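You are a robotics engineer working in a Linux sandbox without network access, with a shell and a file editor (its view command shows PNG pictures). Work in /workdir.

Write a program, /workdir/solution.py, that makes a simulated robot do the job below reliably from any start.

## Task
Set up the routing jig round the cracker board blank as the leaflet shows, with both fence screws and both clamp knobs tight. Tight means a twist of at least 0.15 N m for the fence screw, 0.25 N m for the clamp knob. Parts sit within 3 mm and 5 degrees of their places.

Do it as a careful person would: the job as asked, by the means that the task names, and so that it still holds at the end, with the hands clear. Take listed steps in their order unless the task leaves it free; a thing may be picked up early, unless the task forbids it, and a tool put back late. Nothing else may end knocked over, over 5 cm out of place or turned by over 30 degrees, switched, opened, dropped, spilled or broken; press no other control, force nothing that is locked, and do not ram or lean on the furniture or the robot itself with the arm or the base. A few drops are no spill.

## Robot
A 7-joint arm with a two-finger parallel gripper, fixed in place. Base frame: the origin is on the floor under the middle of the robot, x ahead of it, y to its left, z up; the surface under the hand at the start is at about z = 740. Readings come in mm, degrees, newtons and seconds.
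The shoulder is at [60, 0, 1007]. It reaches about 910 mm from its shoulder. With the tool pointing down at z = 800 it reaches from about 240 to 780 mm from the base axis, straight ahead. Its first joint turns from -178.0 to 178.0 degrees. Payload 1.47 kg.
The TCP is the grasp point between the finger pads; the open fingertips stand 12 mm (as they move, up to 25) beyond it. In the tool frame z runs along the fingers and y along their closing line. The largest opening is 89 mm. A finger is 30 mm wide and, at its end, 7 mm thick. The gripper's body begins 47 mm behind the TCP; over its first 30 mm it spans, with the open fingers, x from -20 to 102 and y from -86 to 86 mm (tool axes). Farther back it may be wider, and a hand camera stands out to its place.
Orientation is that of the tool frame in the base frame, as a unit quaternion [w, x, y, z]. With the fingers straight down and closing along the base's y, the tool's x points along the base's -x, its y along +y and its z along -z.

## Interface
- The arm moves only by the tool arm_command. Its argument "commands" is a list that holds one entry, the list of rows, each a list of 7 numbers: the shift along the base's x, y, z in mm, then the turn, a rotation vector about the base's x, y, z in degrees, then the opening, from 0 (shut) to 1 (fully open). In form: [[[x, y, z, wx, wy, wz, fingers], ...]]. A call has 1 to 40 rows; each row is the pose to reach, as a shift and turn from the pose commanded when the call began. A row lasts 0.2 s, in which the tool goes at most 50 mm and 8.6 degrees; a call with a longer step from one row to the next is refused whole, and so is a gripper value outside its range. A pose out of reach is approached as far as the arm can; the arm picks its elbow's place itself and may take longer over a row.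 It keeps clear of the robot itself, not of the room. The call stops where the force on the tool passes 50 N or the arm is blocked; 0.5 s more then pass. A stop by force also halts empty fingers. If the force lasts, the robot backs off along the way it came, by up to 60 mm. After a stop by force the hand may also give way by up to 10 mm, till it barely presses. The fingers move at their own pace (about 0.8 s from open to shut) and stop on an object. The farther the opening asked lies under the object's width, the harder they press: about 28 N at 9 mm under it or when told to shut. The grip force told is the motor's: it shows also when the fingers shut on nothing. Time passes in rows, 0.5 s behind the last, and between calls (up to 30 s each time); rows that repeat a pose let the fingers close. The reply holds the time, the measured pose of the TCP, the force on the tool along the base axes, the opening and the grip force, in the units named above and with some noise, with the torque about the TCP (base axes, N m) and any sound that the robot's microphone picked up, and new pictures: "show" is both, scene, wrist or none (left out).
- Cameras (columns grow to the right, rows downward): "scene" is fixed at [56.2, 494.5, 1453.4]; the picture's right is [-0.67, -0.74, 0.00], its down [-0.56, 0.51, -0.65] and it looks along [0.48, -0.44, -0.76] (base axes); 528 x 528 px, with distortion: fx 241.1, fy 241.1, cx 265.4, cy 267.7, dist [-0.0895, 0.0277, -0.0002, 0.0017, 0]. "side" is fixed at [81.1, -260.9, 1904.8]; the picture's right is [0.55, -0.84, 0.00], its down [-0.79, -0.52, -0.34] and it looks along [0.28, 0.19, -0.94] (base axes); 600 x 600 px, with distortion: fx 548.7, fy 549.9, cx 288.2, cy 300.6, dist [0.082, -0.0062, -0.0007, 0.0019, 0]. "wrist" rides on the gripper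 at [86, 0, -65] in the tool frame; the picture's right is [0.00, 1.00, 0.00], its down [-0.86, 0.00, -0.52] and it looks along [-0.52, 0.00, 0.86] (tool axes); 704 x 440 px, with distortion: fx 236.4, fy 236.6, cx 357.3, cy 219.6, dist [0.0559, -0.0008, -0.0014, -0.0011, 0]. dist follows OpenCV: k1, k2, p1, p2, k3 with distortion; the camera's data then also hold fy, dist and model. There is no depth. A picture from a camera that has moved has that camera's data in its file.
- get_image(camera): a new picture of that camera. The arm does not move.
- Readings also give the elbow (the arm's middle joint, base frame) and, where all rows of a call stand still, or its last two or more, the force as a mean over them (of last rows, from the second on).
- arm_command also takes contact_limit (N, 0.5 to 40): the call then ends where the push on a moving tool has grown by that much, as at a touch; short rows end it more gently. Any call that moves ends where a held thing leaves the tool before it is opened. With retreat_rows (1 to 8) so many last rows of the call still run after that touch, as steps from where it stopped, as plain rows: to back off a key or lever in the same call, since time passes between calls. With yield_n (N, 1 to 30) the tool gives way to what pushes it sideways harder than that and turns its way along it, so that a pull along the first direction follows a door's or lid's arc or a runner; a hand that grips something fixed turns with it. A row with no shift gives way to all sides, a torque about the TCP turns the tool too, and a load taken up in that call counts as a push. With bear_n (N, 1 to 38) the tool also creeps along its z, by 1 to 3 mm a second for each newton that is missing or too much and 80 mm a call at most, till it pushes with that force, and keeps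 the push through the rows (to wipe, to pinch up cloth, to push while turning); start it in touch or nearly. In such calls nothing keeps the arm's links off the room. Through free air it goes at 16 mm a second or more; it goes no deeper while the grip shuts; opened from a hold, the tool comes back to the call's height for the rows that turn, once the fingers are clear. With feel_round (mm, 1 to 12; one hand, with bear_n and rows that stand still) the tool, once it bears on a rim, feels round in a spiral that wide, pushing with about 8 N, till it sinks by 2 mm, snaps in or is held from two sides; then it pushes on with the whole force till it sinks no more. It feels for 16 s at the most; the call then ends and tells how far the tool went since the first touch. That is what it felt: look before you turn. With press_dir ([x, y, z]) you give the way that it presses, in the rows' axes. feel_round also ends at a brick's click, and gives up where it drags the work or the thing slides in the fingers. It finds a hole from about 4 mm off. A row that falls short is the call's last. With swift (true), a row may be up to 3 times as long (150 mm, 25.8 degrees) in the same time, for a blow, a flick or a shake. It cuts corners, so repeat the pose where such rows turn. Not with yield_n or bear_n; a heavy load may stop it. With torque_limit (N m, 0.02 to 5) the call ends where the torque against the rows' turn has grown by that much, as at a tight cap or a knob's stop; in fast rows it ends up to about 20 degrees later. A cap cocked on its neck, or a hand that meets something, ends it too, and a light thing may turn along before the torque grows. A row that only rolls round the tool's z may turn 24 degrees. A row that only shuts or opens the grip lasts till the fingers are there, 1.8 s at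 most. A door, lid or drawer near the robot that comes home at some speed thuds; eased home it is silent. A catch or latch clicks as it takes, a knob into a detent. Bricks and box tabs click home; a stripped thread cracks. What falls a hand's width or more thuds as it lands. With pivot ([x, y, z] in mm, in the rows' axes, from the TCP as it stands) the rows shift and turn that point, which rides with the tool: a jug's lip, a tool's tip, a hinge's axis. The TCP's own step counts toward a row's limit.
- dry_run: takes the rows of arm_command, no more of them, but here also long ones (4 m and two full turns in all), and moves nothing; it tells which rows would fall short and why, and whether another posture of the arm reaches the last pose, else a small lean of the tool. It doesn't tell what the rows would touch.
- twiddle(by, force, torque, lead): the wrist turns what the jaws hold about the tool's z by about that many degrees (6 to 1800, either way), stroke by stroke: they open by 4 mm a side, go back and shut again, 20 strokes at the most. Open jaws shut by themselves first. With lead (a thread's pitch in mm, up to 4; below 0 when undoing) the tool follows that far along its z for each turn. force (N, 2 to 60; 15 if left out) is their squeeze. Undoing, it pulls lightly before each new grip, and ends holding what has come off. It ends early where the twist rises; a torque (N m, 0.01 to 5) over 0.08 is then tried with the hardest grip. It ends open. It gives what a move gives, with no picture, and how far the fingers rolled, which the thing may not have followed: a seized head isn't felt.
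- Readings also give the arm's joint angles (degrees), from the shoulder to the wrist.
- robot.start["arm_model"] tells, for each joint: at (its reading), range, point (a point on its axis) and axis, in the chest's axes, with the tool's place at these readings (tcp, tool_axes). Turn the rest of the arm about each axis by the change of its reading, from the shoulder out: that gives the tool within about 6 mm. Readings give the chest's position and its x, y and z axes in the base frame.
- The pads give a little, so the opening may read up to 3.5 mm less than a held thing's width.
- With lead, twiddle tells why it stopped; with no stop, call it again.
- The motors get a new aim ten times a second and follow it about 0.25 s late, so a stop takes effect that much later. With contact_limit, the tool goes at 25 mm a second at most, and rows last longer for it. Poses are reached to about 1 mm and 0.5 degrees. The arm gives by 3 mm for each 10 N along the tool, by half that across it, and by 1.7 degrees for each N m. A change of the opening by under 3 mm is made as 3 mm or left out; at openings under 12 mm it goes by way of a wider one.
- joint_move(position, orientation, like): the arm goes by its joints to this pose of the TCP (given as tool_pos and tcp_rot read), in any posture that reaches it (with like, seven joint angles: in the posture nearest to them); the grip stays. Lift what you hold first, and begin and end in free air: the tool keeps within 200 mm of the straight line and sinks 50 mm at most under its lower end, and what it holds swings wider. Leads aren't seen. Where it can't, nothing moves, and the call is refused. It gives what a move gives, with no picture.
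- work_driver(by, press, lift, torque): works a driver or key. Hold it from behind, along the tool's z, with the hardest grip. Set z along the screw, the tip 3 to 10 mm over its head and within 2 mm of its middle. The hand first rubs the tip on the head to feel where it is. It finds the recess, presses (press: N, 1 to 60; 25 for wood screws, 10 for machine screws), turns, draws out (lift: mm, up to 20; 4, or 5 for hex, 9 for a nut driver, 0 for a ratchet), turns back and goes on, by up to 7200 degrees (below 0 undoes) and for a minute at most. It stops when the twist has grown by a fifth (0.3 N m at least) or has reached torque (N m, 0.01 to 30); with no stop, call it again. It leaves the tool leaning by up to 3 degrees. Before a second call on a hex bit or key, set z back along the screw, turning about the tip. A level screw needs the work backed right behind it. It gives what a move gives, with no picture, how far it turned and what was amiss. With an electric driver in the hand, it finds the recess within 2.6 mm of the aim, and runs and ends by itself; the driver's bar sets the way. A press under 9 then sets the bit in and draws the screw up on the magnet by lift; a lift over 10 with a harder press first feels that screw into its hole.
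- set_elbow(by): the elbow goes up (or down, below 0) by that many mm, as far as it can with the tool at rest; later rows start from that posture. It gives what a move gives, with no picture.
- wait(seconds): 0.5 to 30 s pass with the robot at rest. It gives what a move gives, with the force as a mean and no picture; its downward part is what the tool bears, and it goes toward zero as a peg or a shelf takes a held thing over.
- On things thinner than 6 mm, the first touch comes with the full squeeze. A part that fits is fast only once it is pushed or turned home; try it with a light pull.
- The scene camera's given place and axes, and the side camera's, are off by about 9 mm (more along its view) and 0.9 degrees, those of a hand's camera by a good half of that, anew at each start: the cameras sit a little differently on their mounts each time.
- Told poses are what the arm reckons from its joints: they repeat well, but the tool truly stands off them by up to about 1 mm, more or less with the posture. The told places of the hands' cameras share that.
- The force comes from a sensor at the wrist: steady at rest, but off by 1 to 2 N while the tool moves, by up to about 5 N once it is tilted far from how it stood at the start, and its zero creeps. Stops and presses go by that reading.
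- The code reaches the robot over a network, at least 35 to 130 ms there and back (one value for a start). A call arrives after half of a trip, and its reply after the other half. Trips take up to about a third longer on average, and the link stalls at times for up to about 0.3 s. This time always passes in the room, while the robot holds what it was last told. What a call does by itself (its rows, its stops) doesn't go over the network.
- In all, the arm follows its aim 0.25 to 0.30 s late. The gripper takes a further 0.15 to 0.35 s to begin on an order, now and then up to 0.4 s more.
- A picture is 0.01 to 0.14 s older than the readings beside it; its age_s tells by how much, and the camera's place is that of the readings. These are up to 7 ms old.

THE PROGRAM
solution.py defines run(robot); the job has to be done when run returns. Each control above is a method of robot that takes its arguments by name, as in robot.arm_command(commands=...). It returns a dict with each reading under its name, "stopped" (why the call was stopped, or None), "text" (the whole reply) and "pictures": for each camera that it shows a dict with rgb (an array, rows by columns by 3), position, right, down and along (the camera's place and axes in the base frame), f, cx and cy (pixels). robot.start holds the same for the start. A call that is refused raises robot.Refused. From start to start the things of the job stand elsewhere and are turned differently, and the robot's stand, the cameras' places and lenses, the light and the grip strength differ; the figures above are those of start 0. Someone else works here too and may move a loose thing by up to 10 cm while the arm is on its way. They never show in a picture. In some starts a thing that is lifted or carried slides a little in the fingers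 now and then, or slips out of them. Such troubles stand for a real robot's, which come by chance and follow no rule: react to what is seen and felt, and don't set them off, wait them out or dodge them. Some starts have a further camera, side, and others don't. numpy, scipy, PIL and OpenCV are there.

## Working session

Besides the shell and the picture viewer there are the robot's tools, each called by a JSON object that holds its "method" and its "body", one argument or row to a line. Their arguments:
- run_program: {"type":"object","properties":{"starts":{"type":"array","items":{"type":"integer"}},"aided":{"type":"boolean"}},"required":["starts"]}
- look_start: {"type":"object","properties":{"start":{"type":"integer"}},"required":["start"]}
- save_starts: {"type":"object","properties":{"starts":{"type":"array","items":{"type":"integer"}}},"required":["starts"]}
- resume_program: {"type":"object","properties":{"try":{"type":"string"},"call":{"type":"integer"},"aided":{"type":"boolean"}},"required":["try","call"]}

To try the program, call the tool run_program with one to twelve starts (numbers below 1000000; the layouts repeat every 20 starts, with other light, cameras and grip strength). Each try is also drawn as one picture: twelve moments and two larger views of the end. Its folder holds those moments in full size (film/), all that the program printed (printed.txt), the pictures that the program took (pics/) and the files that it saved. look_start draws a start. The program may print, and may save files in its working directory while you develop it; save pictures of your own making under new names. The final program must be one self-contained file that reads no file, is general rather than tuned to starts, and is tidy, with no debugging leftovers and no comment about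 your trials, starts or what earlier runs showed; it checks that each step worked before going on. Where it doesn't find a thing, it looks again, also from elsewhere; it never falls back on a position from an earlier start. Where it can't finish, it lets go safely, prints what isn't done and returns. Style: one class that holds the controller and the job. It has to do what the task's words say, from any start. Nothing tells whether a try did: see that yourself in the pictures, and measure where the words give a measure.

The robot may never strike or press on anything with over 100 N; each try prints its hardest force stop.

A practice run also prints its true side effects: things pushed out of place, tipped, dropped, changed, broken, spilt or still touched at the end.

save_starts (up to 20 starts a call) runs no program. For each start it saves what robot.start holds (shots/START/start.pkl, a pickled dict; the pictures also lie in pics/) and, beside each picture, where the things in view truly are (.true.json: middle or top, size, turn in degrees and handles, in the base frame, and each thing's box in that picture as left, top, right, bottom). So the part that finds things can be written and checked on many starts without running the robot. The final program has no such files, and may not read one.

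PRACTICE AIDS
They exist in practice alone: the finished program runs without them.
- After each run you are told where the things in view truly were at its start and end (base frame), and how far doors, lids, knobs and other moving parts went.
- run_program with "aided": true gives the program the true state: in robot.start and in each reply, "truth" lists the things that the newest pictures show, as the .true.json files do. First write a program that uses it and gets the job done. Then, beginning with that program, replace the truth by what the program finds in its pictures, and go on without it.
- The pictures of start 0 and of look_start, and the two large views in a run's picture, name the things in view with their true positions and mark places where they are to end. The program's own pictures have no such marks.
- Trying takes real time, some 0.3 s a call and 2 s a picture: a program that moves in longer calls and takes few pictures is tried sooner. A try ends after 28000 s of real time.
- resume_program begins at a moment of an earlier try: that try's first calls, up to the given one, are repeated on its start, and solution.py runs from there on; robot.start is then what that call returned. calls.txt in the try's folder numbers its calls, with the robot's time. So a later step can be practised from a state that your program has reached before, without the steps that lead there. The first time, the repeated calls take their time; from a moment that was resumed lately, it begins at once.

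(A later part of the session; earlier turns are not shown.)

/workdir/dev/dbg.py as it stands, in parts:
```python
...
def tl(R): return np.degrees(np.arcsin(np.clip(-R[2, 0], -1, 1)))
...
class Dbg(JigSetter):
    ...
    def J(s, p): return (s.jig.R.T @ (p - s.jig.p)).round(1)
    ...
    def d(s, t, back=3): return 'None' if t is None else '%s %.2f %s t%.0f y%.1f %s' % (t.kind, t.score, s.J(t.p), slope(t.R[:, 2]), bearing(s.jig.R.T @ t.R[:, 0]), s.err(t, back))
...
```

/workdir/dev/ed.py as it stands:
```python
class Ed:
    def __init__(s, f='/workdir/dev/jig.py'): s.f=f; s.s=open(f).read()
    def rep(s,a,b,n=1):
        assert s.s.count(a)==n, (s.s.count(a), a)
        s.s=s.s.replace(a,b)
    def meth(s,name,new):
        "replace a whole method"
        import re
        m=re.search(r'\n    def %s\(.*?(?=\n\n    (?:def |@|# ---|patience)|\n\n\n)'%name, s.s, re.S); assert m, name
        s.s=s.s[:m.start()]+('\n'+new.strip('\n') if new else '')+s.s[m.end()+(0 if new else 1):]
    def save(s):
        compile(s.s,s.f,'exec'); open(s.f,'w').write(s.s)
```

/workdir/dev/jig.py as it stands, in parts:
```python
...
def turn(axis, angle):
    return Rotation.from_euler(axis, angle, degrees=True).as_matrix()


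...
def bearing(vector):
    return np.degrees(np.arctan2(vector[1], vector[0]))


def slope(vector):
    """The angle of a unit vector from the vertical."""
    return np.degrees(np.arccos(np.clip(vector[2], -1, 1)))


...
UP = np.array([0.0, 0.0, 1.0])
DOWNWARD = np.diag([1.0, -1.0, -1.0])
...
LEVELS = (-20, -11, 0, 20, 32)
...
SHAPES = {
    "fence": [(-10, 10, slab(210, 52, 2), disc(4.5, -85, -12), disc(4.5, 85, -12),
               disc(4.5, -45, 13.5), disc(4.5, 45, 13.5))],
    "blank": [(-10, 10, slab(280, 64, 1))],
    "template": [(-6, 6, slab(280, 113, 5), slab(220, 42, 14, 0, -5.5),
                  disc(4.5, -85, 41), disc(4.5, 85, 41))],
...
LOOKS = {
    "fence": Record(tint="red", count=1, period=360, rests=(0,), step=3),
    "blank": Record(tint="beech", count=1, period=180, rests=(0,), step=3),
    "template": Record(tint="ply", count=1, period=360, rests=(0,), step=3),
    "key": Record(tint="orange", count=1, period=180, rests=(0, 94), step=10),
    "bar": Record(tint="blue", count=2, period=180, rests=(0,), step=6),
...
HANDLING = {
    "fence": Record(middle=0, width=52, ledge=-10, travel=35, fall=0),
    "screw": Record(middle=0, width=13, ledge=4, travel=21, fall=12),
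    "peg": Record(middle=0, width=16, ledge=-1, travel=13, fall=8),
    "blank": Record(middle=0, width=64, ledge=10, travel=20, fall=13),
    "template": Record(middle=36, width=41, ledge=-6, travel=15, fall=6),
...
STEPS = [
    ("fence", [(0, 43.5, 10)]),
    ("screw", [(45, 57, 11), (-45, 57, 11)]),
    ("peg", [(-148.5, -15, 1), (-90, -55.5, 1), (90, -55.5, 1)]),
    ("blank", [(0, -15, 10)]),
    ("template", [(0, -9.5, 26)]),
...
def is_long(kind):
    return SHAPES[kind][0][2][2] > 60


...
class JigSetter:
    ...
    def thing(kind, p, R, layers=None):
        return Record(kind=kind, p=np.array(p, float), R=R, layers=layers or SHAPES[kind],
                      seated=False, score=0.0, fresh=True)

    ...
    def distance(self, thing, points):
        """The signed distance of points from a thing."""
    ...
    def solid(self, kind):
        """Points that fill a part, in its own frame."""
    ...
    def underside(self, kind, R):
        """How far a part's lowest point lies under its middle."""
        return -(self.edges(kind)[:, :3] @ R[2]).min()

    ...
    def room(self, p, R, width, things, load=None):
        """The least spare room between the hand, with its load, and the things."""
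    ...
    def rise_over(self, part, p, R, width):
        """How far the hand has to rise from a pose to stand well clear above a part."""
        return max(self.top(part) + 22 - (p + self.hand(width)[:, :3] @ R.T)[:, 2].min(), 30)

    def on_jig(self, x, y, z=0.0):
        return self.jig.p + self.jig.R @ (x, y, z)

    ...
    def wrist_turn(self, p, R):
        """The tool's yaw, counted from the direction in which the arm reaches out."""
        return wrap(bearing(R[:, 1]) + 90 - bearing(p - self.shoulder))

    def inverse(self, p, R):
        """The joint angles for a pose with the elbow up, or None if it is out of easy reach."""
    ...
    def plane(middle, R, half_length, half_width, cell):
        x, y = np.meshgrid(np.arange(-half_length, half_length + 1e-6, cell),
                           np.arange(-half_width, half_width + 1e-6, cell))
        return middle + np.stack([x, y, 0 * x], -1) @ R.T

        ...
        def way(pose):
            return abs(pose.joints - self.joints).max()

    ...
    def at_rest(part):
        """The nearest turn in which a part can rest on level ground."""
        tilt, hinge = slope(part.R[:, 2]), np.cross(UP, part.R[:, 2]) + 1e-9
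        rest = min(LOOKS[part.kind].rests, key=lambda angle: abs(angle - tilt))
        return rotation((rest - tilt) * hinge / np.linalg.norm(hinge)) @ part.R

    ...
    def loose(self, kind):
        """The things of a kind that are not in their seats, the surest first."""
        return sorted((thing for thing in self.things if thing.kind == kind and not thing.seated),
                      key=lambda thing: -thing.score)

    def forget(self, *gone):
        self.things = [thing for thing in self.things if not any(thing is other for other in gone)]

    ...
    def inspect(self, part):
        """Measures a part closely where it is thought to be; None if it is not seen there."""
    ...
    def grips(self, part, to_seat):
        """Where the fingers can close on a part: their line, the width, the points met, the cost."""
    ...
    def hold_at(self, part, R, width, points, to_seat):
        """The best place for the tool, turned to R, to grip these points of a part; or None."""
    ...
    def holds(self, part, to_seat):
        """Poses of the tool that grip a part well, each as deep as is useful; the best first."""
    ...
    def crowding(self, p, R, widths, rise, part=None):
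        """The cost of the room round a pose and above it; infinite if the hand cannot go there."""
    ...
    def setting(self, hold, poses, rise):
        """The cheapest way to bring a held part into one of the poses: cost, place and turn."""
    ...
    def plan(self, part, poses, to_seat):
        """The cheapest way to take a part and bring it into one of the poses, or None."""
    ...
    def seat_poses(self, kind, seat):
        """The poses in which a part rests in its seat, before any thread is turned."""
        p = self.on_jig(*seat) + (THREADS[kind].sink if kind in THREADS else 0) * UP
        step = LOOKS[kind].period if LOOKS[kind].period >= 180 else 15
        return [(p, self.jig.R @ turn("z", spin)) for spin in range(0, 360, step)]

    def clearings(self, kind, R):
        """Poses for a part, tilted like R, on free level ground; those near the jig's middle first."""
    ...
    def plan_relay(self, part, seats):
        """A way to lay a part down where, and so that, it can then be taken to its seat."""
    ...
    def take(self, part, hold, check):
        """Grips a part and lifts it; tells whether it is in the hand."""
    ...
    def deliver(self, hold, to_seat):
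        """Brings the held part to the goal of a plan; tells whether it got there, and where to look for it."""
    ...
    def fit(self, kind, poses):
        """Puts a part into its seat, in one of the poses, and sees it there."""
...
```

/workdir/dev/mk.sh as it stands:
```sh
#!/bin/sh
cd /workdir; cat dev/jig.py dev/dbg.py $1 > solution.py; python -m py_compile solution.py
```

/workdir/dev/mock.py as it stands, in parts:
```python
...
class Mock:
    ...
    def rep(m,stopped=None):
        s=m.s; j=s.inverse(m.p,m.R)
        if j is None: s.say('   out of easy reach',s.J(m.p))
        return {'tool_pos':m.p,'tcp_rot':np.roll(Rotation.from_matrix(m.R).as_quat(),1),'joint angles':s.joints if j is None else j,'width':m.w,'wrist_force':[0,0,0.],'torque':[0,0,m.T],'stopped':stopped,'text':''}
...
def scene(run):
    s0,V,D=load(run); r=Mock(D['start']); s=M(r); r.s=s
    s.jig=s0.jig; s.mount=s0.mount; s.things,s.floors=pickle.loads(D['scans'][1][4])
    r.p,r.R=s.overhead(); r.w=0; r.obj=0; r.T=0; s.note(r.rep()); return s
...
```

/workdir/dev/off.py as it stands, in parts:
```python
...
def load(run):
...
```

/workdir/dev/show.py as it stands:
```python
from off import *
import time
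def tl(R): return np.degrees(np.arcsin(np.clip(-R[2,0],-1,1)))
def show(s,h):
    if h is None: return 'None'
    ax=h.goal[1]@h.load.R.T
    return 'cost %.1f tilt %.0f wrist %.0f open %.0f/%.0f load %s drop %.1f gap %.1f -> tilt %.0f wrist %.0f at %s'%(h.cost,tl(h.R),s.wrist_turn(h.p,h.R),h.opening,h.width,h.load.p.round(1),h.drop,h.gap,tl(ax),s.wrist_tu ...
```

```bash
cd /workdir/dev && cat > o21.py <<'EOF'
from mock import *
for run,kind in (('022_start2','screw'),('022_start11','peg')):
    s=scene(run)
    for t in s.loose(kind): print(s.d(t), 'r %.0f'%np.linalg.norm((t.p-s.shoulder)[:2]))
    seat=dict(STEPS)[kind][0]
    for part in s.loose(kind):
        if slope(part.R[:,2])<20: continue
        known=s.things; s.forget(part); H=s.holds(part,False); print(' holds',len(H),[(t.kind,round(float(s.distance(t,part.p)))) for t in s.things+s.floors if s.distance(t,part.p)<60])
        for h in H[:8]:
            rise=s.rise_over(part,h.p,h.R,h.width)
            print('  %.1f tilt %.0f wr %.0f w %.0f gap %.1f'%(h.cost,tl(h.R),s.wrist_turn(h.p,h.R),h.width,h.gap),h.load.p,'floor %.1f things %.1f'%(s.room(h.p,h.R,h.width,s.floors),s.room(h.p,h.R,h.width,s.things)),[s.inverse(h.p+l*UP,h.R) is not None for l in (0,rise)], s.crowding(h.p,h.R,(h.width,h.width+11),rise,part))
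        R = s.at_rest(part)
        for poses in itertools.islice(s.clearings(part.kind, R), 0, 16, 4):
            on=[s.plan(s.thing(kind,*pose),s.seat_poses(kind,seat),True) for pose in poses]
            print('  clearing',s.J(poses[0][0]),[w and round(w.cost) for w in on])
        s.things=known
EOF
python o21.py
```

```text
screw 0.66 [ 479.9 -174.1   -5.4] t83 y155.0  r 634
screw 0.51 [ 546.1 -148.4  -10.5] t89 y178.2  r 703
 holds 16 [('peg', 48), ('socket', 27), ('socket', 18), ('table', 15), ('board', 6)]
  2.2 tilt -0 wr -29 w 13 gap 1.2 [22.9 -0.  20.5] floor 1.2 things -2.4 [True, True] inf
  3.2 tilt -0 wr 151 w 13 gap 1.2 [-22.9  -0.   20.5] floor 1.2 things -2.4 [True, True] inf
  5.6 tilt -0 wr -27 w 7 gap 2.9 [-6. -0. 22.] floor 2.9 things 3.8 [True, True] 3.416731600772705
  6.6 tilt -0 wr 153 w 7 gap 2.9 [ 6.  0. 22.] floor 2.9 things 3.8 [True, True] 3.416731600772705
  7.2 tilt -10 wr -27 w 7 gap 1.0 [-7.8 -0.  21.4] floor 1.0 things 1.9 [True, True] 4.072025200400468
  8.3 tilt 10 wr 153 w 7 gap 1.0 [ 7.8  0.  21.4] floor 1.0 things 1.9 [True, True] 4.072025200400468
  12.8 tilt -20 wr -28 w 7 gap 1.4 [-7.6 -0.  23. ] floor 1.4 things 2.5 [True, True] 4.372929817527823
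  13.0 tilt 10 wr -27 w 7 gap 1.5 [-6.  -0.  24.2] floor 1.5 things 2.5 [True, True] 3.5661315426555706
  clearing [  0.  -15.    5.6] [11, 11, 11, 11, 12, 12, 12, 13, None, 13, 11, 12]
  clearing [ 40.  -55.    5.6] [None, 11, 11, 11, 12, 12, 12, None, None, 13, 12, 14]
  clearing [   0.  -135.   -14.4] [11, 11, 11, 11, 12, 12, 13, 15, None, 13, 12, 12]
  clearing [  80.  -135.   -14.4] [11, None, 11, 12, 12, 13, 13, None, None, 12, 12, 13]
 holds 0 [('screw', 54), ('socket', 23), ('table', 9), ('board', 2)]
  clearing [  0.  -15.    5.6] [12, 11, 11, 11, 11, 12, 12, 13, 12, None, 13, 12]
  clearing [ 40.  -55.    5.6] [12, 18, 11, 11, 11, 12, 12, 12, 12, None, 13, 12]
  clearing [   0.  -135.   -14.4] [12, 11, 11, 11, 11, 12, 12, 13, 13, None, 15, 12]
  clearing [  80.  -135.   -14.4] [13, 11, None, None, 11, 12, 12, 13, 15, None, 13, 12]
peg 0.79 [ 185.1 -172.9  -12.3] t90 y-117.1  r 290
peg 0.76 [ 373.7 -170.3    3. ] t0 y-0.2  r 435
peg 0.70 [ 298.  -180.7    3. ] t0 y-3.2  r 366
 holds 34 [('table', 8)]
  0.8 tilt -0 wr -77 w 16 gap 4.7 [-6.5 -0.  22. ] floor 4.7 things 35.3 [True, True] 0.9507863141318431
  1.0 tilt -0 wr 103 w 16 gap 4.7 [ 6.5 -0.  22. ] floor 4.7 things 41.7 [True, True] 0.9507863141318431
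  1.8 tilt 10 wr -76 w 16 gap 2.1 [-6.4  0.  23.1] floor 2.1 things 19.5 [True, True] 0.9597017097459904
  1.9 tilt -10 wr -78 w 16 gap 2.1 [-6.4  0.  20.9] floor 2.1 things 48.7 [True, True] 0.9596953890460278
  2.1 tilt 10 wr 102 w 16 gap 2.1 [ 6.4 -0.  20.9] floor 2.1 things 48.7 [True, True] 0.9596953890460278
  2.1 tilt -10 wr 104 w 16 gap 2.1 [ 6.4 -0.  23.1] floor 2.1 things 34.7 [True, True] 0.9597017097459904
  3.5 tilt 20 wr -76 w 16 gap 1.1 [-2.1 -0.  24.2] floor 1.1 things 7.6 [True, True] 0.9489586263768139
  3.5 tilt -20 wr -78 w 16 gap 1.1 [-10.1   0.   19.8] floor 1.1 things 49.7 [True, True] 0.9489581846139252
  clearing [  0.  -15.    7.7] [None, None, None, None, None, None, None, None, None, None, None, None]
  clearing [ 40.  -55.    7.7] [None, None, None, None, None, None, None, None, None, None, None, None]
  clearing [   0.  -135.   -12.3] [None, None, None, None, None, None, None, None, None, None, None, None]
  clearing [  80.  -135.   -12.3] [None, None, None, None, None, None, None, None, None, None, None, None]
```

```bash
cd /workdir/dev && cat > o22.py <<'EOF'
from mock import *
s=scene('022_start11')
part=[t for t in s.loose('peg') if slope(t.R[:,2])>20][0]; s.forget(part)
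R=s.at_rest(part); print(R, s.underside('peg',R))
poses=next(s.clearings('peg',R))
for pose in poses[::3]:
    t=s.thing('peg',*pose); H=s.holds(t,True); print(len(H), pose[1][:,2], [(round(tl(h.R)),round(h.drop,1),round(h.gap,1),round(h.cost)) for h in H])
    for across,width,points,cost in s.grips(t,True):
        ahead = np.cross(across, UP) / np.linalg.norm(across[:2]); level = np.column_stack([ahead, across, np.cross(ahead, across)])
        for tilt in (-45,-50,-55,-59,-63,30):
            Rt=level @ turn("y", tilt) @ DOWNWARD; seated=t.R.T@Rt
            if slope(-seated[:,2])<64: 
                HANDLING['peg'].fall=14; h=s.hold_at(t,Rt,width,points,True); HANDLING['peg'].fall=8
                print('    ',tilt,round(slope(-seated[:,2])),round(seated[2,0],2),s.inverse(t.p-20*Rt[:,2],Rt) is not None, h and (round(h.drop,1),round(h.gap,1),round(h.cost,1)))
EOF
python o22.py
```

```text
[[-0.   0.9 -0.5]
 [ 0.  -0.5 -0.9]
 [-1.  -0.   0. ]] 7.697987132990142
0 [ 1. -0.  0.] []
     -45 45 -0.71 False (np.float64(11.6), np.float64(1.2), np.float64(15.0))
     -50 40 -0.64 False (np.float64(10.2), np.float64(0.9), np.float64(14.2))
     -55 35 -0.57 False (np.float64(11.7), np.float64(1.0), np.float64(13.5))
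     -59 31 -0.52 False (np.float64(10.4), np.float64(1.1), np.float64(12.6))
     -63 27 -0.45 False (np.float64(9.7), np.float64(0.9), np.float64(10.7))
     30 60 0.87 True (np.float64(13.0), np.float64(1.2), np.float64(14.2))
1 [0. 1. 0.] [(-55, np.float64(7.5), np.float64(1.5), 21)]
     -45 45 -0.71 True (np.float64(11.6), np.float64(1.2), np.float64(15.0))
     -50 40 -0.64 True (np.float64(10.2), np.float64(0.9), np.float64(14.2))
     -55 35 -0.57 True (np.float64(11.7), np.float64(1.0), np.float64(13.5))
     -59 31 -0.52 False (np.float64(10.4), np.float64(1.1), np.float64(12.6))
     -63 27 -0.45 False (np.float64(9.7), np.float64(0.9), np.float64(10.7))
     30 60 0.87 True (np.float64(13.0), np.float64(1.2), np.float64(14.2))
0 [-1.  0.  0.] []
     -45 45 -0.71 False (np.float64(11.6), np.float64(1.2), np.float64(15.0))
     -50 40 -0.64 False (np.float64(10.2), np.float64(0.9), np.float64(14.2))
     -55 35 -0.57 False (np.float64(11.7), np.float64(1.0), np.float64(13.5))
     -59 31 -0.52 False (np.float64(10.4), np.float64(1.1), np.float64(12.6))
     -63 27 -0.45 False (np.float64(9.7), np.float64(0.9), np.float64(10.7))
     30 60 0.87 False (np.float64(13.0), np.float64(1.2), np.float64(14.2))
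1 [-0. -1.  0.] [(-55, np.float64(7.5), np.float64(1.5), 21)]
     -45 45 -0.71 True (np.float64(11.6), np.float64(1.2), np.float64(15.0))
     -50 40 -0.64 True (np.float64(10.2), np.float64(0.9), np.float64(14.2))
     -55 35 -0.57 True (np.float64(11.7), np.float64(1.0), np.float64(13.5))
     -59 31 -0.52 False (np.float64(10.4), np.float64(1.1), np.float64(12.6))
     -63 27 -0.45 False (np.float64(9.7), np.float64(0.9), np.float64(10.7))
     30 60 0.87 True (np.float64(13.0), np.float64(1.2), np.float64(14.2))
```

```bash
cd /workdir/dev && cat > o22.py <<'EOF'
from mock import *
s=scene('022_start11')
s.fit('fence',s.seat_poses('fence',(0,43.5,10)))
part=[t for t in s.loose('peg') if slope(t.R[:,2])>20][0]; s.forget(part)
R=s.at_rest(part)
poses=next(s.clearings('peg',R))
t=s.thing('peg',*poses[3]); h=s.holds(t,True)[0]; h.rise=s.rise_over(t,h.p,h.R,h.width)
print([s.crowding(h.p,h.R,(h.width,o),h.rise,t) for o in (32,27,23)], s.room(h.p,h.R,h.width,s.floors), s.room(h.p,h.R,h.width,s.things))
for seat in dict(STEPS)['peg']:
    print(seat,s.setting(h,s.seat_poses('peg',seat),33)[0])
    o=[]
    for p,R in s.seat_poses('peg',seat)[::2]:
        ax=R@h.load.R.T; q=p+h.drop*UP-ax@h.load.p
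        o.append('%d:%.0f/%.0f/%d'%(s.wrist_turn(q,ax),s.room(q,ax,16,s.floors),s.room(q,ax,24,s.things),s.inverse(q,ax) is not None))
    print(o)
EOF
python o22.py
```

```text
Traceback (most recent call last):
  File "/workdir/dev/o22.py", line 7, in <module>
    t=s.thing('peg',*poses[3]); h=s.holds(t,True)[0]; h.rise=s.rise_over(t,h.p,h.R,h.width)
                                  ~~~~~~~~~~~~~~~^^^
IndexError: list index out of range
```

```bash
cd /workdir/dev && cat > o22.py <<'EOF'
from mock import *
s=scene('022_start11')
s.fit('fence',s.seat_poses('fence',(0,43.5,10)))
part=[t for t in s.loose('peg') if slope(t.R[:,2])>20][0]; s.forget(part)
R=s.at_rest(part)
for poses in itertools.islice(s.clearings('peg', R), 0, 16, 4):
  print(s.J(poses[0][0]))
  for pose in poses:
    t=s.thing('peg',*pose)
    for h in s.holds(t,True):
        h.rise=s.rise_over(t,h.p,h.R,h.width)
        print('  ',round(bearing(t.R[:,2])),round(tl(h.R)),round(h.drop,1),round(h.cost),np.round([s.crowding(h.p,h.R,(h.width,o),h.rise,t) for o in (32,27,23)]), 'floor %.1f things %.1f'%(s.room(h.p,h.R,h.width,s.floors), s.room(h.p,h.R,h.width,s.things)),s.inverse(h.p,h.R) is not None,s.inverse(h.p+h.rise*UP,h.R) is not None,
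              np.round([s.setting(h,s.seat_poses('peg',seat),33)[0] for seat in dict(STEPS)['peg']]))
EOF
python o22.py
```

```text
[  0.  -55.    7.7]
[ 80.  -55.    7.7]
[  40.  -135.   -12.3]
[ 120.  -135.   -12.3]
```

```bash
cd /workdir/dev && python - <<'EOF'
from ed import Ed
e=Ed()
e.rep('''        for x, y in places:
            for level in LEVELS[:3]:
''','''        given = []
        for x, y in places:
            for level in [] if any(np.hypot(x - a, y - b) < 75 for a, b in given) else LEVELS[:3]:
''')
e.rep('''                    p = self.on_jig(x, y, level + self.underside(kind, R))
''','''                    given.append((x, y))
                    p = self.on_jig(x, y, level + self.underside(kind, R))
''')
e.rep('itertools.islice(self.clearings(part.kind, R), 0, 16, 4)','itertools.islice(self.clearings(part.kind, R), 20)')
e.rep('''                for fall in (0, 4, 9):
''','''                for fall in (0, 4, 9) if good else ():
''')
e.save()
EOF
cat > o23.py <<'EOF'
"planner coverage for parts dropped at random"
from mock import *
rng=np.random.default_rng(int(sys.argv[2])); run=sys.argv[1]
s=scene(run); s.fit('fence',s.seat_poses('fence',(0,43.5,10)))
base=list(s.things)
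for kind,tilt in [('peg',90),('peg',90),('peg',180),('post',90),('post',90),('post',180),('screw',83),('screw',83),('knob',55),('knob',55),('knob',90),('knob',180),('key',94),('key',94),('bar',0)]:
    s.things=list(base)
    if kind=='key': s.forget(*s.loose('key'))
    while True:
        R=turn('z',rng.uniform(0,360))@turn('x' if kind=='key' else 'y',tilt); x,y=rng.uniform(-100,540),rng.uniform(-200,90)
        lv=max(l for l in LEVELS[:3] if l==-20 or min(s.distance(f,s.on_jig(x,y,l-1)) for f in s.floors)<0)
        t=s.thing(kind,s.on_jig(x,y,lv+s.underside(kind,R)),R); pts=t.p+s.solid(kind)[::5]@R.T
        if min(s.distance(o,pts).min() for o in s.things)>1 and min(s.distance(o,pts).min() for o in s.floors)>-0.5: break
    s.things.append(t); t0=time.time()
    if kind=='key':
        h=s.loose('key holder')[0]; seats=[(h.p+87*UP,turn('z',a)@h.R) for a in (0,180)]
    else: seats=s.seat_poses(kind,dict(STEPS)[kind][0])
    h=s.plan(t,seats,True); how='direct'
    if h is None: h=s.plan_relay(t,seats); how='relay'
    near=min((s.distance(o,pts).min(),o.kind) for o in s.things if o is not t)
    print(kind,tilt,s.J(t.p).round(),'r%.0f'%np.linalg.norm((t.p-s.shoulder)[:2]),'%s %.0f'%near[::-1],how,show(s,h),'%.0fs'%(time.time()-t0),flush=True)
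EOF
(python mock.py 022_start11 | tail -1; python o23.py 022_start5 1) > /tmp/a.txt & python o23.py 022_start11 2 > /tmp/b.txt; wait; cat /tmp/a.txt /tmp/b.txt | sed 's/load \[[^]]*\]//'
```

```text
Still running in the background as job /tmp/bash_jobs.1000/9066b8b34c4a (pid 21460).
```

```bash
cat /tmp/a.txt /tmp/b.txt | sed 's/load \[[^]]*\]//'
```

```text
022_start11 26s fe 3 sc> sc 3 T sc 3 T ke 3 D D ke 3 pe> pe 3 pe 3 pe 3 bl 3 te 3 po 3 po 3 ba 3 ba 3 kn 3 T kn 3 T
peg 90 [ 508. -158.   -3.] r671 socket 3 relay None 17s
peg 90 [100. -77.   8.] r421 fittings 39 relay cost 2.0 tilt -0 wrist 9 open 32/16  drop 0.0 gap 4.7 -> tilt 0 wrist -106 at [ -0. -55.   8.] 1s
peg 180 [382. -44.   3.] r627 bar 18 relay None 109s
post 90 [-14. -83.  11.] r376 fence 78 relay cost 0.9 tilt -0 wrist -4 open 38/22  drop 0.0 gap 9.5 -> tilt -0 wrist -46 at [ -0. -55.  11.] 1s
post 90 [210.  84.  11.] r616 bar 64 direct cost 11.4 tilt -55 wrist -51 open 38/22  drop 0.9 gap 1.0 -> tilt 35 wrist 0 at [-210.  -15.   10.] 0s
post 180 [364. -43.  12.] r614 post 10 relay None 276s
screw 83 [ 3. 81.  6.] r541 fence 3 relay cost 19.9 tilt 10 wrist 20 open 42/35  drop 0.0 gap 1.1 -> tilt 10 wrist 14 at [ -0. -55.  10.] 6s
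screw 83 [-26. -19.   6.] r437 fence 19 relay cost 0.9 tilt -0 wrist 15 open 29/13  drop 0.0 gap 3.5 -> tilt -0 wrist 44 at [ -0. -55.   6.] 5s
knob 55 [227.  18.  17.] r569 bar 33 relay cost 7.2 tilt 10 wrist 38 open 61/45  drop 0.0 gap 14.8 -> tilt 10 wrist 44 at [ -0. -55.  17.] 2s
knob 55 [425.  -2.   6.] r687 bar 20 relay None 34s
knob 90 [461. -63.   9.] r678 knob 17 relay cost 9.9 tilt -0 wrist 5 open 52/45  drop 0.0 gap 10.1 -> tilt 0 wrist -76 at [ -0. -55.  20.] 1s
knob 180 [-96. -13.  13.] r438 fence 8 relay None 85s
key 94 [ -4. -60.  11.] r401 fence 39 relay None 0s
key 94 [467.  -8.  -0.] r715 key holder 14 relay None 0s
bar 0 [ 14. -85.   8.] r381 fence 73 direct cost 3.4 tilt -0 wrist 85 open 44/28  drop 0.0 gap 1.2 -> tilt -0 wrist 80 at [-176.  -15.   40.] 0s
peg 90 [ -65. -120.  -12.] r288 fence 126 relay cost 2.3 tilt -0 wrist 53 open 32/16  drop 0.0 gap 1.0 -> tilt 0 wrist 69 at [-320. -135.   -3.] 1s
peg 90 [328. -77.  -3.] r457 socket 2 relay cost 18.2 tilt 10 wrist 109 open 40/29  drop 0.0 gap 1.5 -> tilt 10 wrist 9 at [-320. -135.   -3.] 2s
peg 180 [519.  -2.   3.] r651 knob 21 relay None 53s
post 90 [ -31. -170.   -9.] r233 fence 174 relay cost 1.9 tilt 10 wrist 61 open 38/22  drop 0.0 gap 6.9 -> tilt 10 wrist 59 at [  0. -55.  11.] 1s
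post 90 [466.  -3.  -0.] r609 knob 10 relay None 52s
```

```bash
kill -- -$(cat /tmp/bash_jobs.1000/9066b8b34c4a/pid); cd /workdir/dev && python - <<'EOF'
from ed import Ed
e=Ed()
e.rep('np.full(2, max(extent.max(), 25))','np.full(2, np.clip(extent.max(), 25, 55))')
e.meth('setting','''
    def setting(self, hold, poses, rise):
        """The cheapest way to bring a held part into one of the poses: cost, place and turn."""
        options = []
        for p, R in poses:
            axes = R @ hold.load.R.T
            if abs(axes[2, 1]) < 0.25:
                wrist = self.wrist_turn(p, axes)
                options.append(((abs(wrist - self.wrist_turn(hold.p, hold.R)) + abs(wrist)) / 120, p, R, axes))
        best = np.inf, None, None
        for cost, p, R, axes in sorted(options, key=lambda option: option[0]):
            if cost < best[0]:
                at = p + hold.drop * UP - axes @ hold.load.p
                cost += self.crowding(at, axes, (hold.width, hold.width + 8), rise)
                best = min(best, (cost, p, R), key=lambda option: option[0])
        return best
''')
e.meth('plan_relay','''
    def plan_relay(self, part, seats):
        """A way to lay a part down where, and so that, it can then be taken to its seat."""
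        overturned = part.R[2, 2] < -0.7
        R = self.at_rest(part) @ turn("y", 90 * overturned)
        spins = range(0, 360, LOOKS[part.kind].period or 15) if overturned else (0,)
        known, good, places = self.things, [], 0
        self.forget(part)
        for poses in itertools.islice(self.clearings(part.kind, R), 20):
            ways = [self.plan(self.thing(part.kind, *pose), seats, True) for pose in poses]
            least = min((way.cost for way in ways if way), default=None)
            good += [pose for way, pose in zip(ways, poses) if way and way.cost < least + 4]
            places += least is not None
            if places == 2 + 2 * overturned:
                break
        self.things = known
        for fall in (0, 4, 9) if good else ():
            poses = [(p + fall * UP, axes @ turn("z", spin)) for p, axes in good for spin in spins]
            hold = self.plan(part, poses, False)
            if hold:
                return hold
        return None
''')
e.rep('''    def fit(self, kind, poses):''','''    def make_room(self, part):
        """Lays aside the nearest small part, which may be what keeps the fingers from this one."""
        others = [thing for kind in ("peg", "post", "bar", "knob") for thing in self.loose(kind)
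                  if thing is not part and self.distance(thing, part.p) < 70]
        other = others and self.inspect(min(others, key=lambda thing: self.distance(thing, part.p)))
        hold = other and self.plan_relay(other, self.seat_poses(other.kind, dict(STEPS)[other.kind][-1]))
        if hold and self.take(other, hold, False):
            self.deliver(hold, False)

    def fit(self, kind, poses):''')
e.rep('''            if hold is None:
                avoid.append(part.p)
''','''            if hold is None:
                if any(np.linalg.norm(part.p - p) < 12 for p in avoid):
                    self.make_room(part)
                avoid.append(part.p)
''')
e.save()
EOF
sed -i "s/^for kind,tilt in .*/for kind,tilt in eval(sys.argv[3]):/" o23.py
K="[('peg',180),('post',180),('knob',180),('knob',180),('key',94),('key',94),('key',94)]"
timeout 500 python o23.py 022_start5 1 "$K" > /tmp/a.txt & timeout 500 python o23.py 022_start18 2 "$K" > /tmp/b.txt; wait; cat /tmp/a.txt /tmp/b.txt | sed 's/load \[[^]]*\]//'
```

```text
peg 180 [ 508. -158.    3.] r671 socket 3 relay cost 12.4 tilt -59 wrist -22 open 23/16  drop 0.0 gap 1.7 -> tilt 31 wrist -96 at [ 80. -55.  17.] 15s
post 180 [100. -77.  22.] r421 fittings 44 relay cost 6.2 tilt -45 wrist -53 open 38/22  drop 0.0 gap 7.0 -> tilt 45 wrist -148 at [-80. -55.  11.] 20s
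knob 180 [382. -44.   2.] r627 bar 7 relay None 13s
knob 180 [-14. -83.  13.] r376 fence 79 relay cost 14.2 tilt -50 wrist -66 open 61/45  drop 0.0 gap 1.2 -> tilt 40 wrist -150 at [-80. -55.  20.] 7s
key 94 [210.  84.  11.] r616 fittings 46 relay None 0s
key 94 [227.  18.  11.] r569 bar 15 relay None 0s
key 94 [425.  -2.  -0.] r687 bar 11 relay None 0s
peg 180 [ -65. -120.   -6.] r336 fence 130 relay cost 11.1 tilt 30 wrist 114 open 32/16  drop 0.0 gap 1.0 -> tilt -60 wrist 100 at [-80. -55.  17.] 22s
post 180 [ 260. -156.   12.] r388 socket 9 relay cost 6.4 tilt -45 wrist 39 open 38/22  drop 0.0 gap 8.2 -> tilt 45 wrist 161 at [ 80. -55.  11.] 21s
knob 180 [519.  -2.   2.] r681 key holder 11 relay cost 16.4 tilt -45 wrist 37 open 56/45  drop 0.0 gap 0.8 -> tilt 45 wrist 161 at [ 80. -55.  24.] 9s
knob 180 [470.  25.   2.] r664 key holder 3 relay None 9s
key 94 [466.  -3.  -0.] r641 key holder 30 relay None 0s
key 94 [219.   1.  11.] r498 fittings 3 relay None 0s
key 94 [ 16. -25.  11.] r424 fence 16 relay None 0s
```

```bash
cd /workdir/dev && cat > o24.py <<'EOF'
from mock import *
s=scene('022_start18'); s.fit('fence',s.seat_poses('fence',(0,43.5,10))); s.forget(*s.loose('key'))
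h=s.loose('key holder')[0]; seats=[(h.p+87*UP,turn('z',a)@h.R) for a in (0,180)]
R=turn('x',94); print(s.underside('key',R),[s.J(p[0][0]) for p in s.clearings('key',R)])
for yaw in range(0,360,45):
    t=s.thing('key',s.on_jig(0,-45,s.underside('key',R)),turn('z',yaw)@R)
    print(yaw,len(list(s.grips(t,True))),len(s.holds(t,False)),[(round(tl(h.R)),round(h.cost),s.crowding(h.p,h.R,(76,89),40,t),s.setting(h,seats,61)[0]) for h in s.holds(t,True)])
EOF
python o24.py
```

```text
10.603576985322338 []
0 2 24 [(-59, 13, inf, np.float64(1.5151069580501575))]
45 2 16 []
90 2 5 []
135 2 16 [(30, 9, inf, np.float64(1.1099723527858747))]
180 2 24 [(-59, 13, inf, np.float64(3.01492612758262))]
225 2 16 []
270 2 5 []
315 2 16 [(30, 10, np.float64(0.4000000000000398), np.float64(1.1317786246539043))]
```

```bash
cd /workdir/dev && python - <<'EOF'
from ed import Ed
e=Ed()
e.meth('clearings','''
    def clearings(self, kind, R):
        """Sets of poses for a part, tilted like R, on free level ground; first near the jig's middle."""
        halves = SHAPES[kind][0][2][2:4] if is_long(kind) else (25, 25)
        patch = self.plane(np.zeros(3), self.jig.R, halves[0] + 10, halves[1] + 10, 10).reshape(-1, 3)
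        square = turn("z", bearing(self.jig.R[:, 0]) - bearing(R[:, 0])) @ R
        turns = [turn("z", yaw) @ square for yaw in range(0, 360, 180 if is_long(kind) else 30)]
        places = sorted(itertools.product(range(-480, 481, 40), range(-135, 106, 40)), key=lambda xy: np.hypot(*xy))
        used = []

        def gaps(things, points):
            return np.min([self.distance(thing, points) for thing in things], 0)

        for (x, y), level in itertools.product(places, LEVELS[:3]):
            ground = self.on_jig(x, y, level + 1) + patch
            if (all(np.hypot(x - a, y - b) > 75 for a, b in used)
                    and (abs(gaps(self.floors, ground) - 1) < 0.5).mean() > 0.97
                    and gaps(self.things, ground + 5 * UP).min() > 12):
                used.append((x, y))
                p = self.on_jig(x, y, level + self.underside(kind, R))
                bodies = [p + self.solid(kind)[::11] @ axes.T for axes in turns]
                yield [(p, axes) for axes, body in zip(turns, bodies)
                       if gaps(self.things, body).min() > 10 and gaps(self.floors, body).min() > -1]
''')
e.save()
EOF
K="[('key',94),('key',94),('key',94),('key',94),('bar',0),('screw',83),('peg',90)]"
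timeout 500 python o23.py 022_start5 1 "$K" > /tmp/a.txt & timeout 500 python o23.py 022_start18 2 "$K" > /tmp/b.txt; wait; cat /tmp/a.txt /tmp/b.txt | sed 's/load \[[^]]*\]//'
```

```text
key 94 [100. -77.  11.] r421 fittings 21 relay cost 1.9 tilt -0 wrist -81 open 92/76  drop 0.0 gap 3.1 -> tilt 0 wrist -106 at [ -0. -55.  11.] 1s
key 94 [-14. -83.  11.] r376 fence 62 relay cost 2.2 tilt -0 wrist -94 open 92/76  drop 0.0 gap 3.1 -> tilt 0 wrist 32 at [-80. -55.  11.] 2s
key 94 [210.  84.  11.] r616 fittings 46 relay cost 1.9 tilt -0 wrist 41 open 92/76  drop 0.0 gap 3.1 -> tilt 0 wrist 104 at [ -0. -55.  11.] 1s
key 94 [227.  18.  11.] r569 bar 15 relay cost 1.0 tilt -0 wrist -52 open 92/76  drop 0.0 gap 3.1 -> tilt 0 wrist -46 at [ -0. -55.  11.] 1s
bar 0 [425.  -2.  -3.] r687 bar 5 direct cost 25.1 tilt -45 wrist -79 open 35/28  drop 0.0 gap 0.9 -> tilt -45 wrist -100 at [-176.  -15.   40.] 1s
screw 83 [461. -63.  -5.] r678 knob 32 relay cost 3.8 tilt -0 wrist 5 open 20/13  drop 0.0 gap 3.5 -> tilt -0 wrist 2 at [-80. -55.   6.] 8s
peg 90 [-96. -13.   8.] r438 fence 23 relay cost 5.3 tilt -0 wrist -82 open 32/16  drop 0.0 gap 4.7 -> tilt -0 wrist 74 at [ -0. -55.   8.] 1s
key 94 [ -65. -120.   -9.] r336 fittings 111 relay cost 4.0 tilt -0 wrist -35 open 92/76  drop 0.0 gap 2.0 -> tilt -0 wrist 108 at [-80. -55.  11.] 0s
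key 94 [466.  -3.  -0.] r641 key holder 30 relay cost 1.9 tilt -0 wrist 29 open 92/76  drop 0.0 gap 3.1 -> tilt -0 wrist 108 at [-80. -55.  11.] 1s
key 94 [219.   1.  11.] r498 fittings 3 relay None 3s
key 94 [ 16. -25.  11.] r424 fence 16 relay cost 2.8 tilt -10 wrist -27 open 92/76  drop 0.0 gap 3.2 -> tilt -10 wrist -49 at [-360. -135.   -0.] 1s
bar 0 [223.  72.   8.] r564 bar 32 direct cost 3.1 tilt -0 wrist 66 open 44/28  drop 0.0 gap 1.2 -> tilt -0 wrist 67 at [-176.  -15.   40.] 0s
screw 83 [ 255. -188.  -14.] r362 peg 28 direct cost 16.0 tilt 20 wrist -66 open 29/13  drop 10.2 gap 1.4 -> tilt -63 wrist -56 at [45. 57. 16.] 1s
peg 90 [  90. -197.  -12.] r266 peg 105 relay cost 1.7 tilt -0 wrist 23 open 32/16  drop 0.0 gap 4.7 -> tilt 0 wrist -72 at [-80. -55.   8.] 1s
```

```bash
cd /workdir/dev && python mock.py 022_start0 | tail -3 && sh mk.sh
```

```text
022_start0 39s fe 3 noplan sc 3 T noplan STUCK:none screw pe 3 pe 3 pe 3 bl 3 te 3 po 3 po 3 ba 3 ba 3 kn 3 T kn 3 T
```

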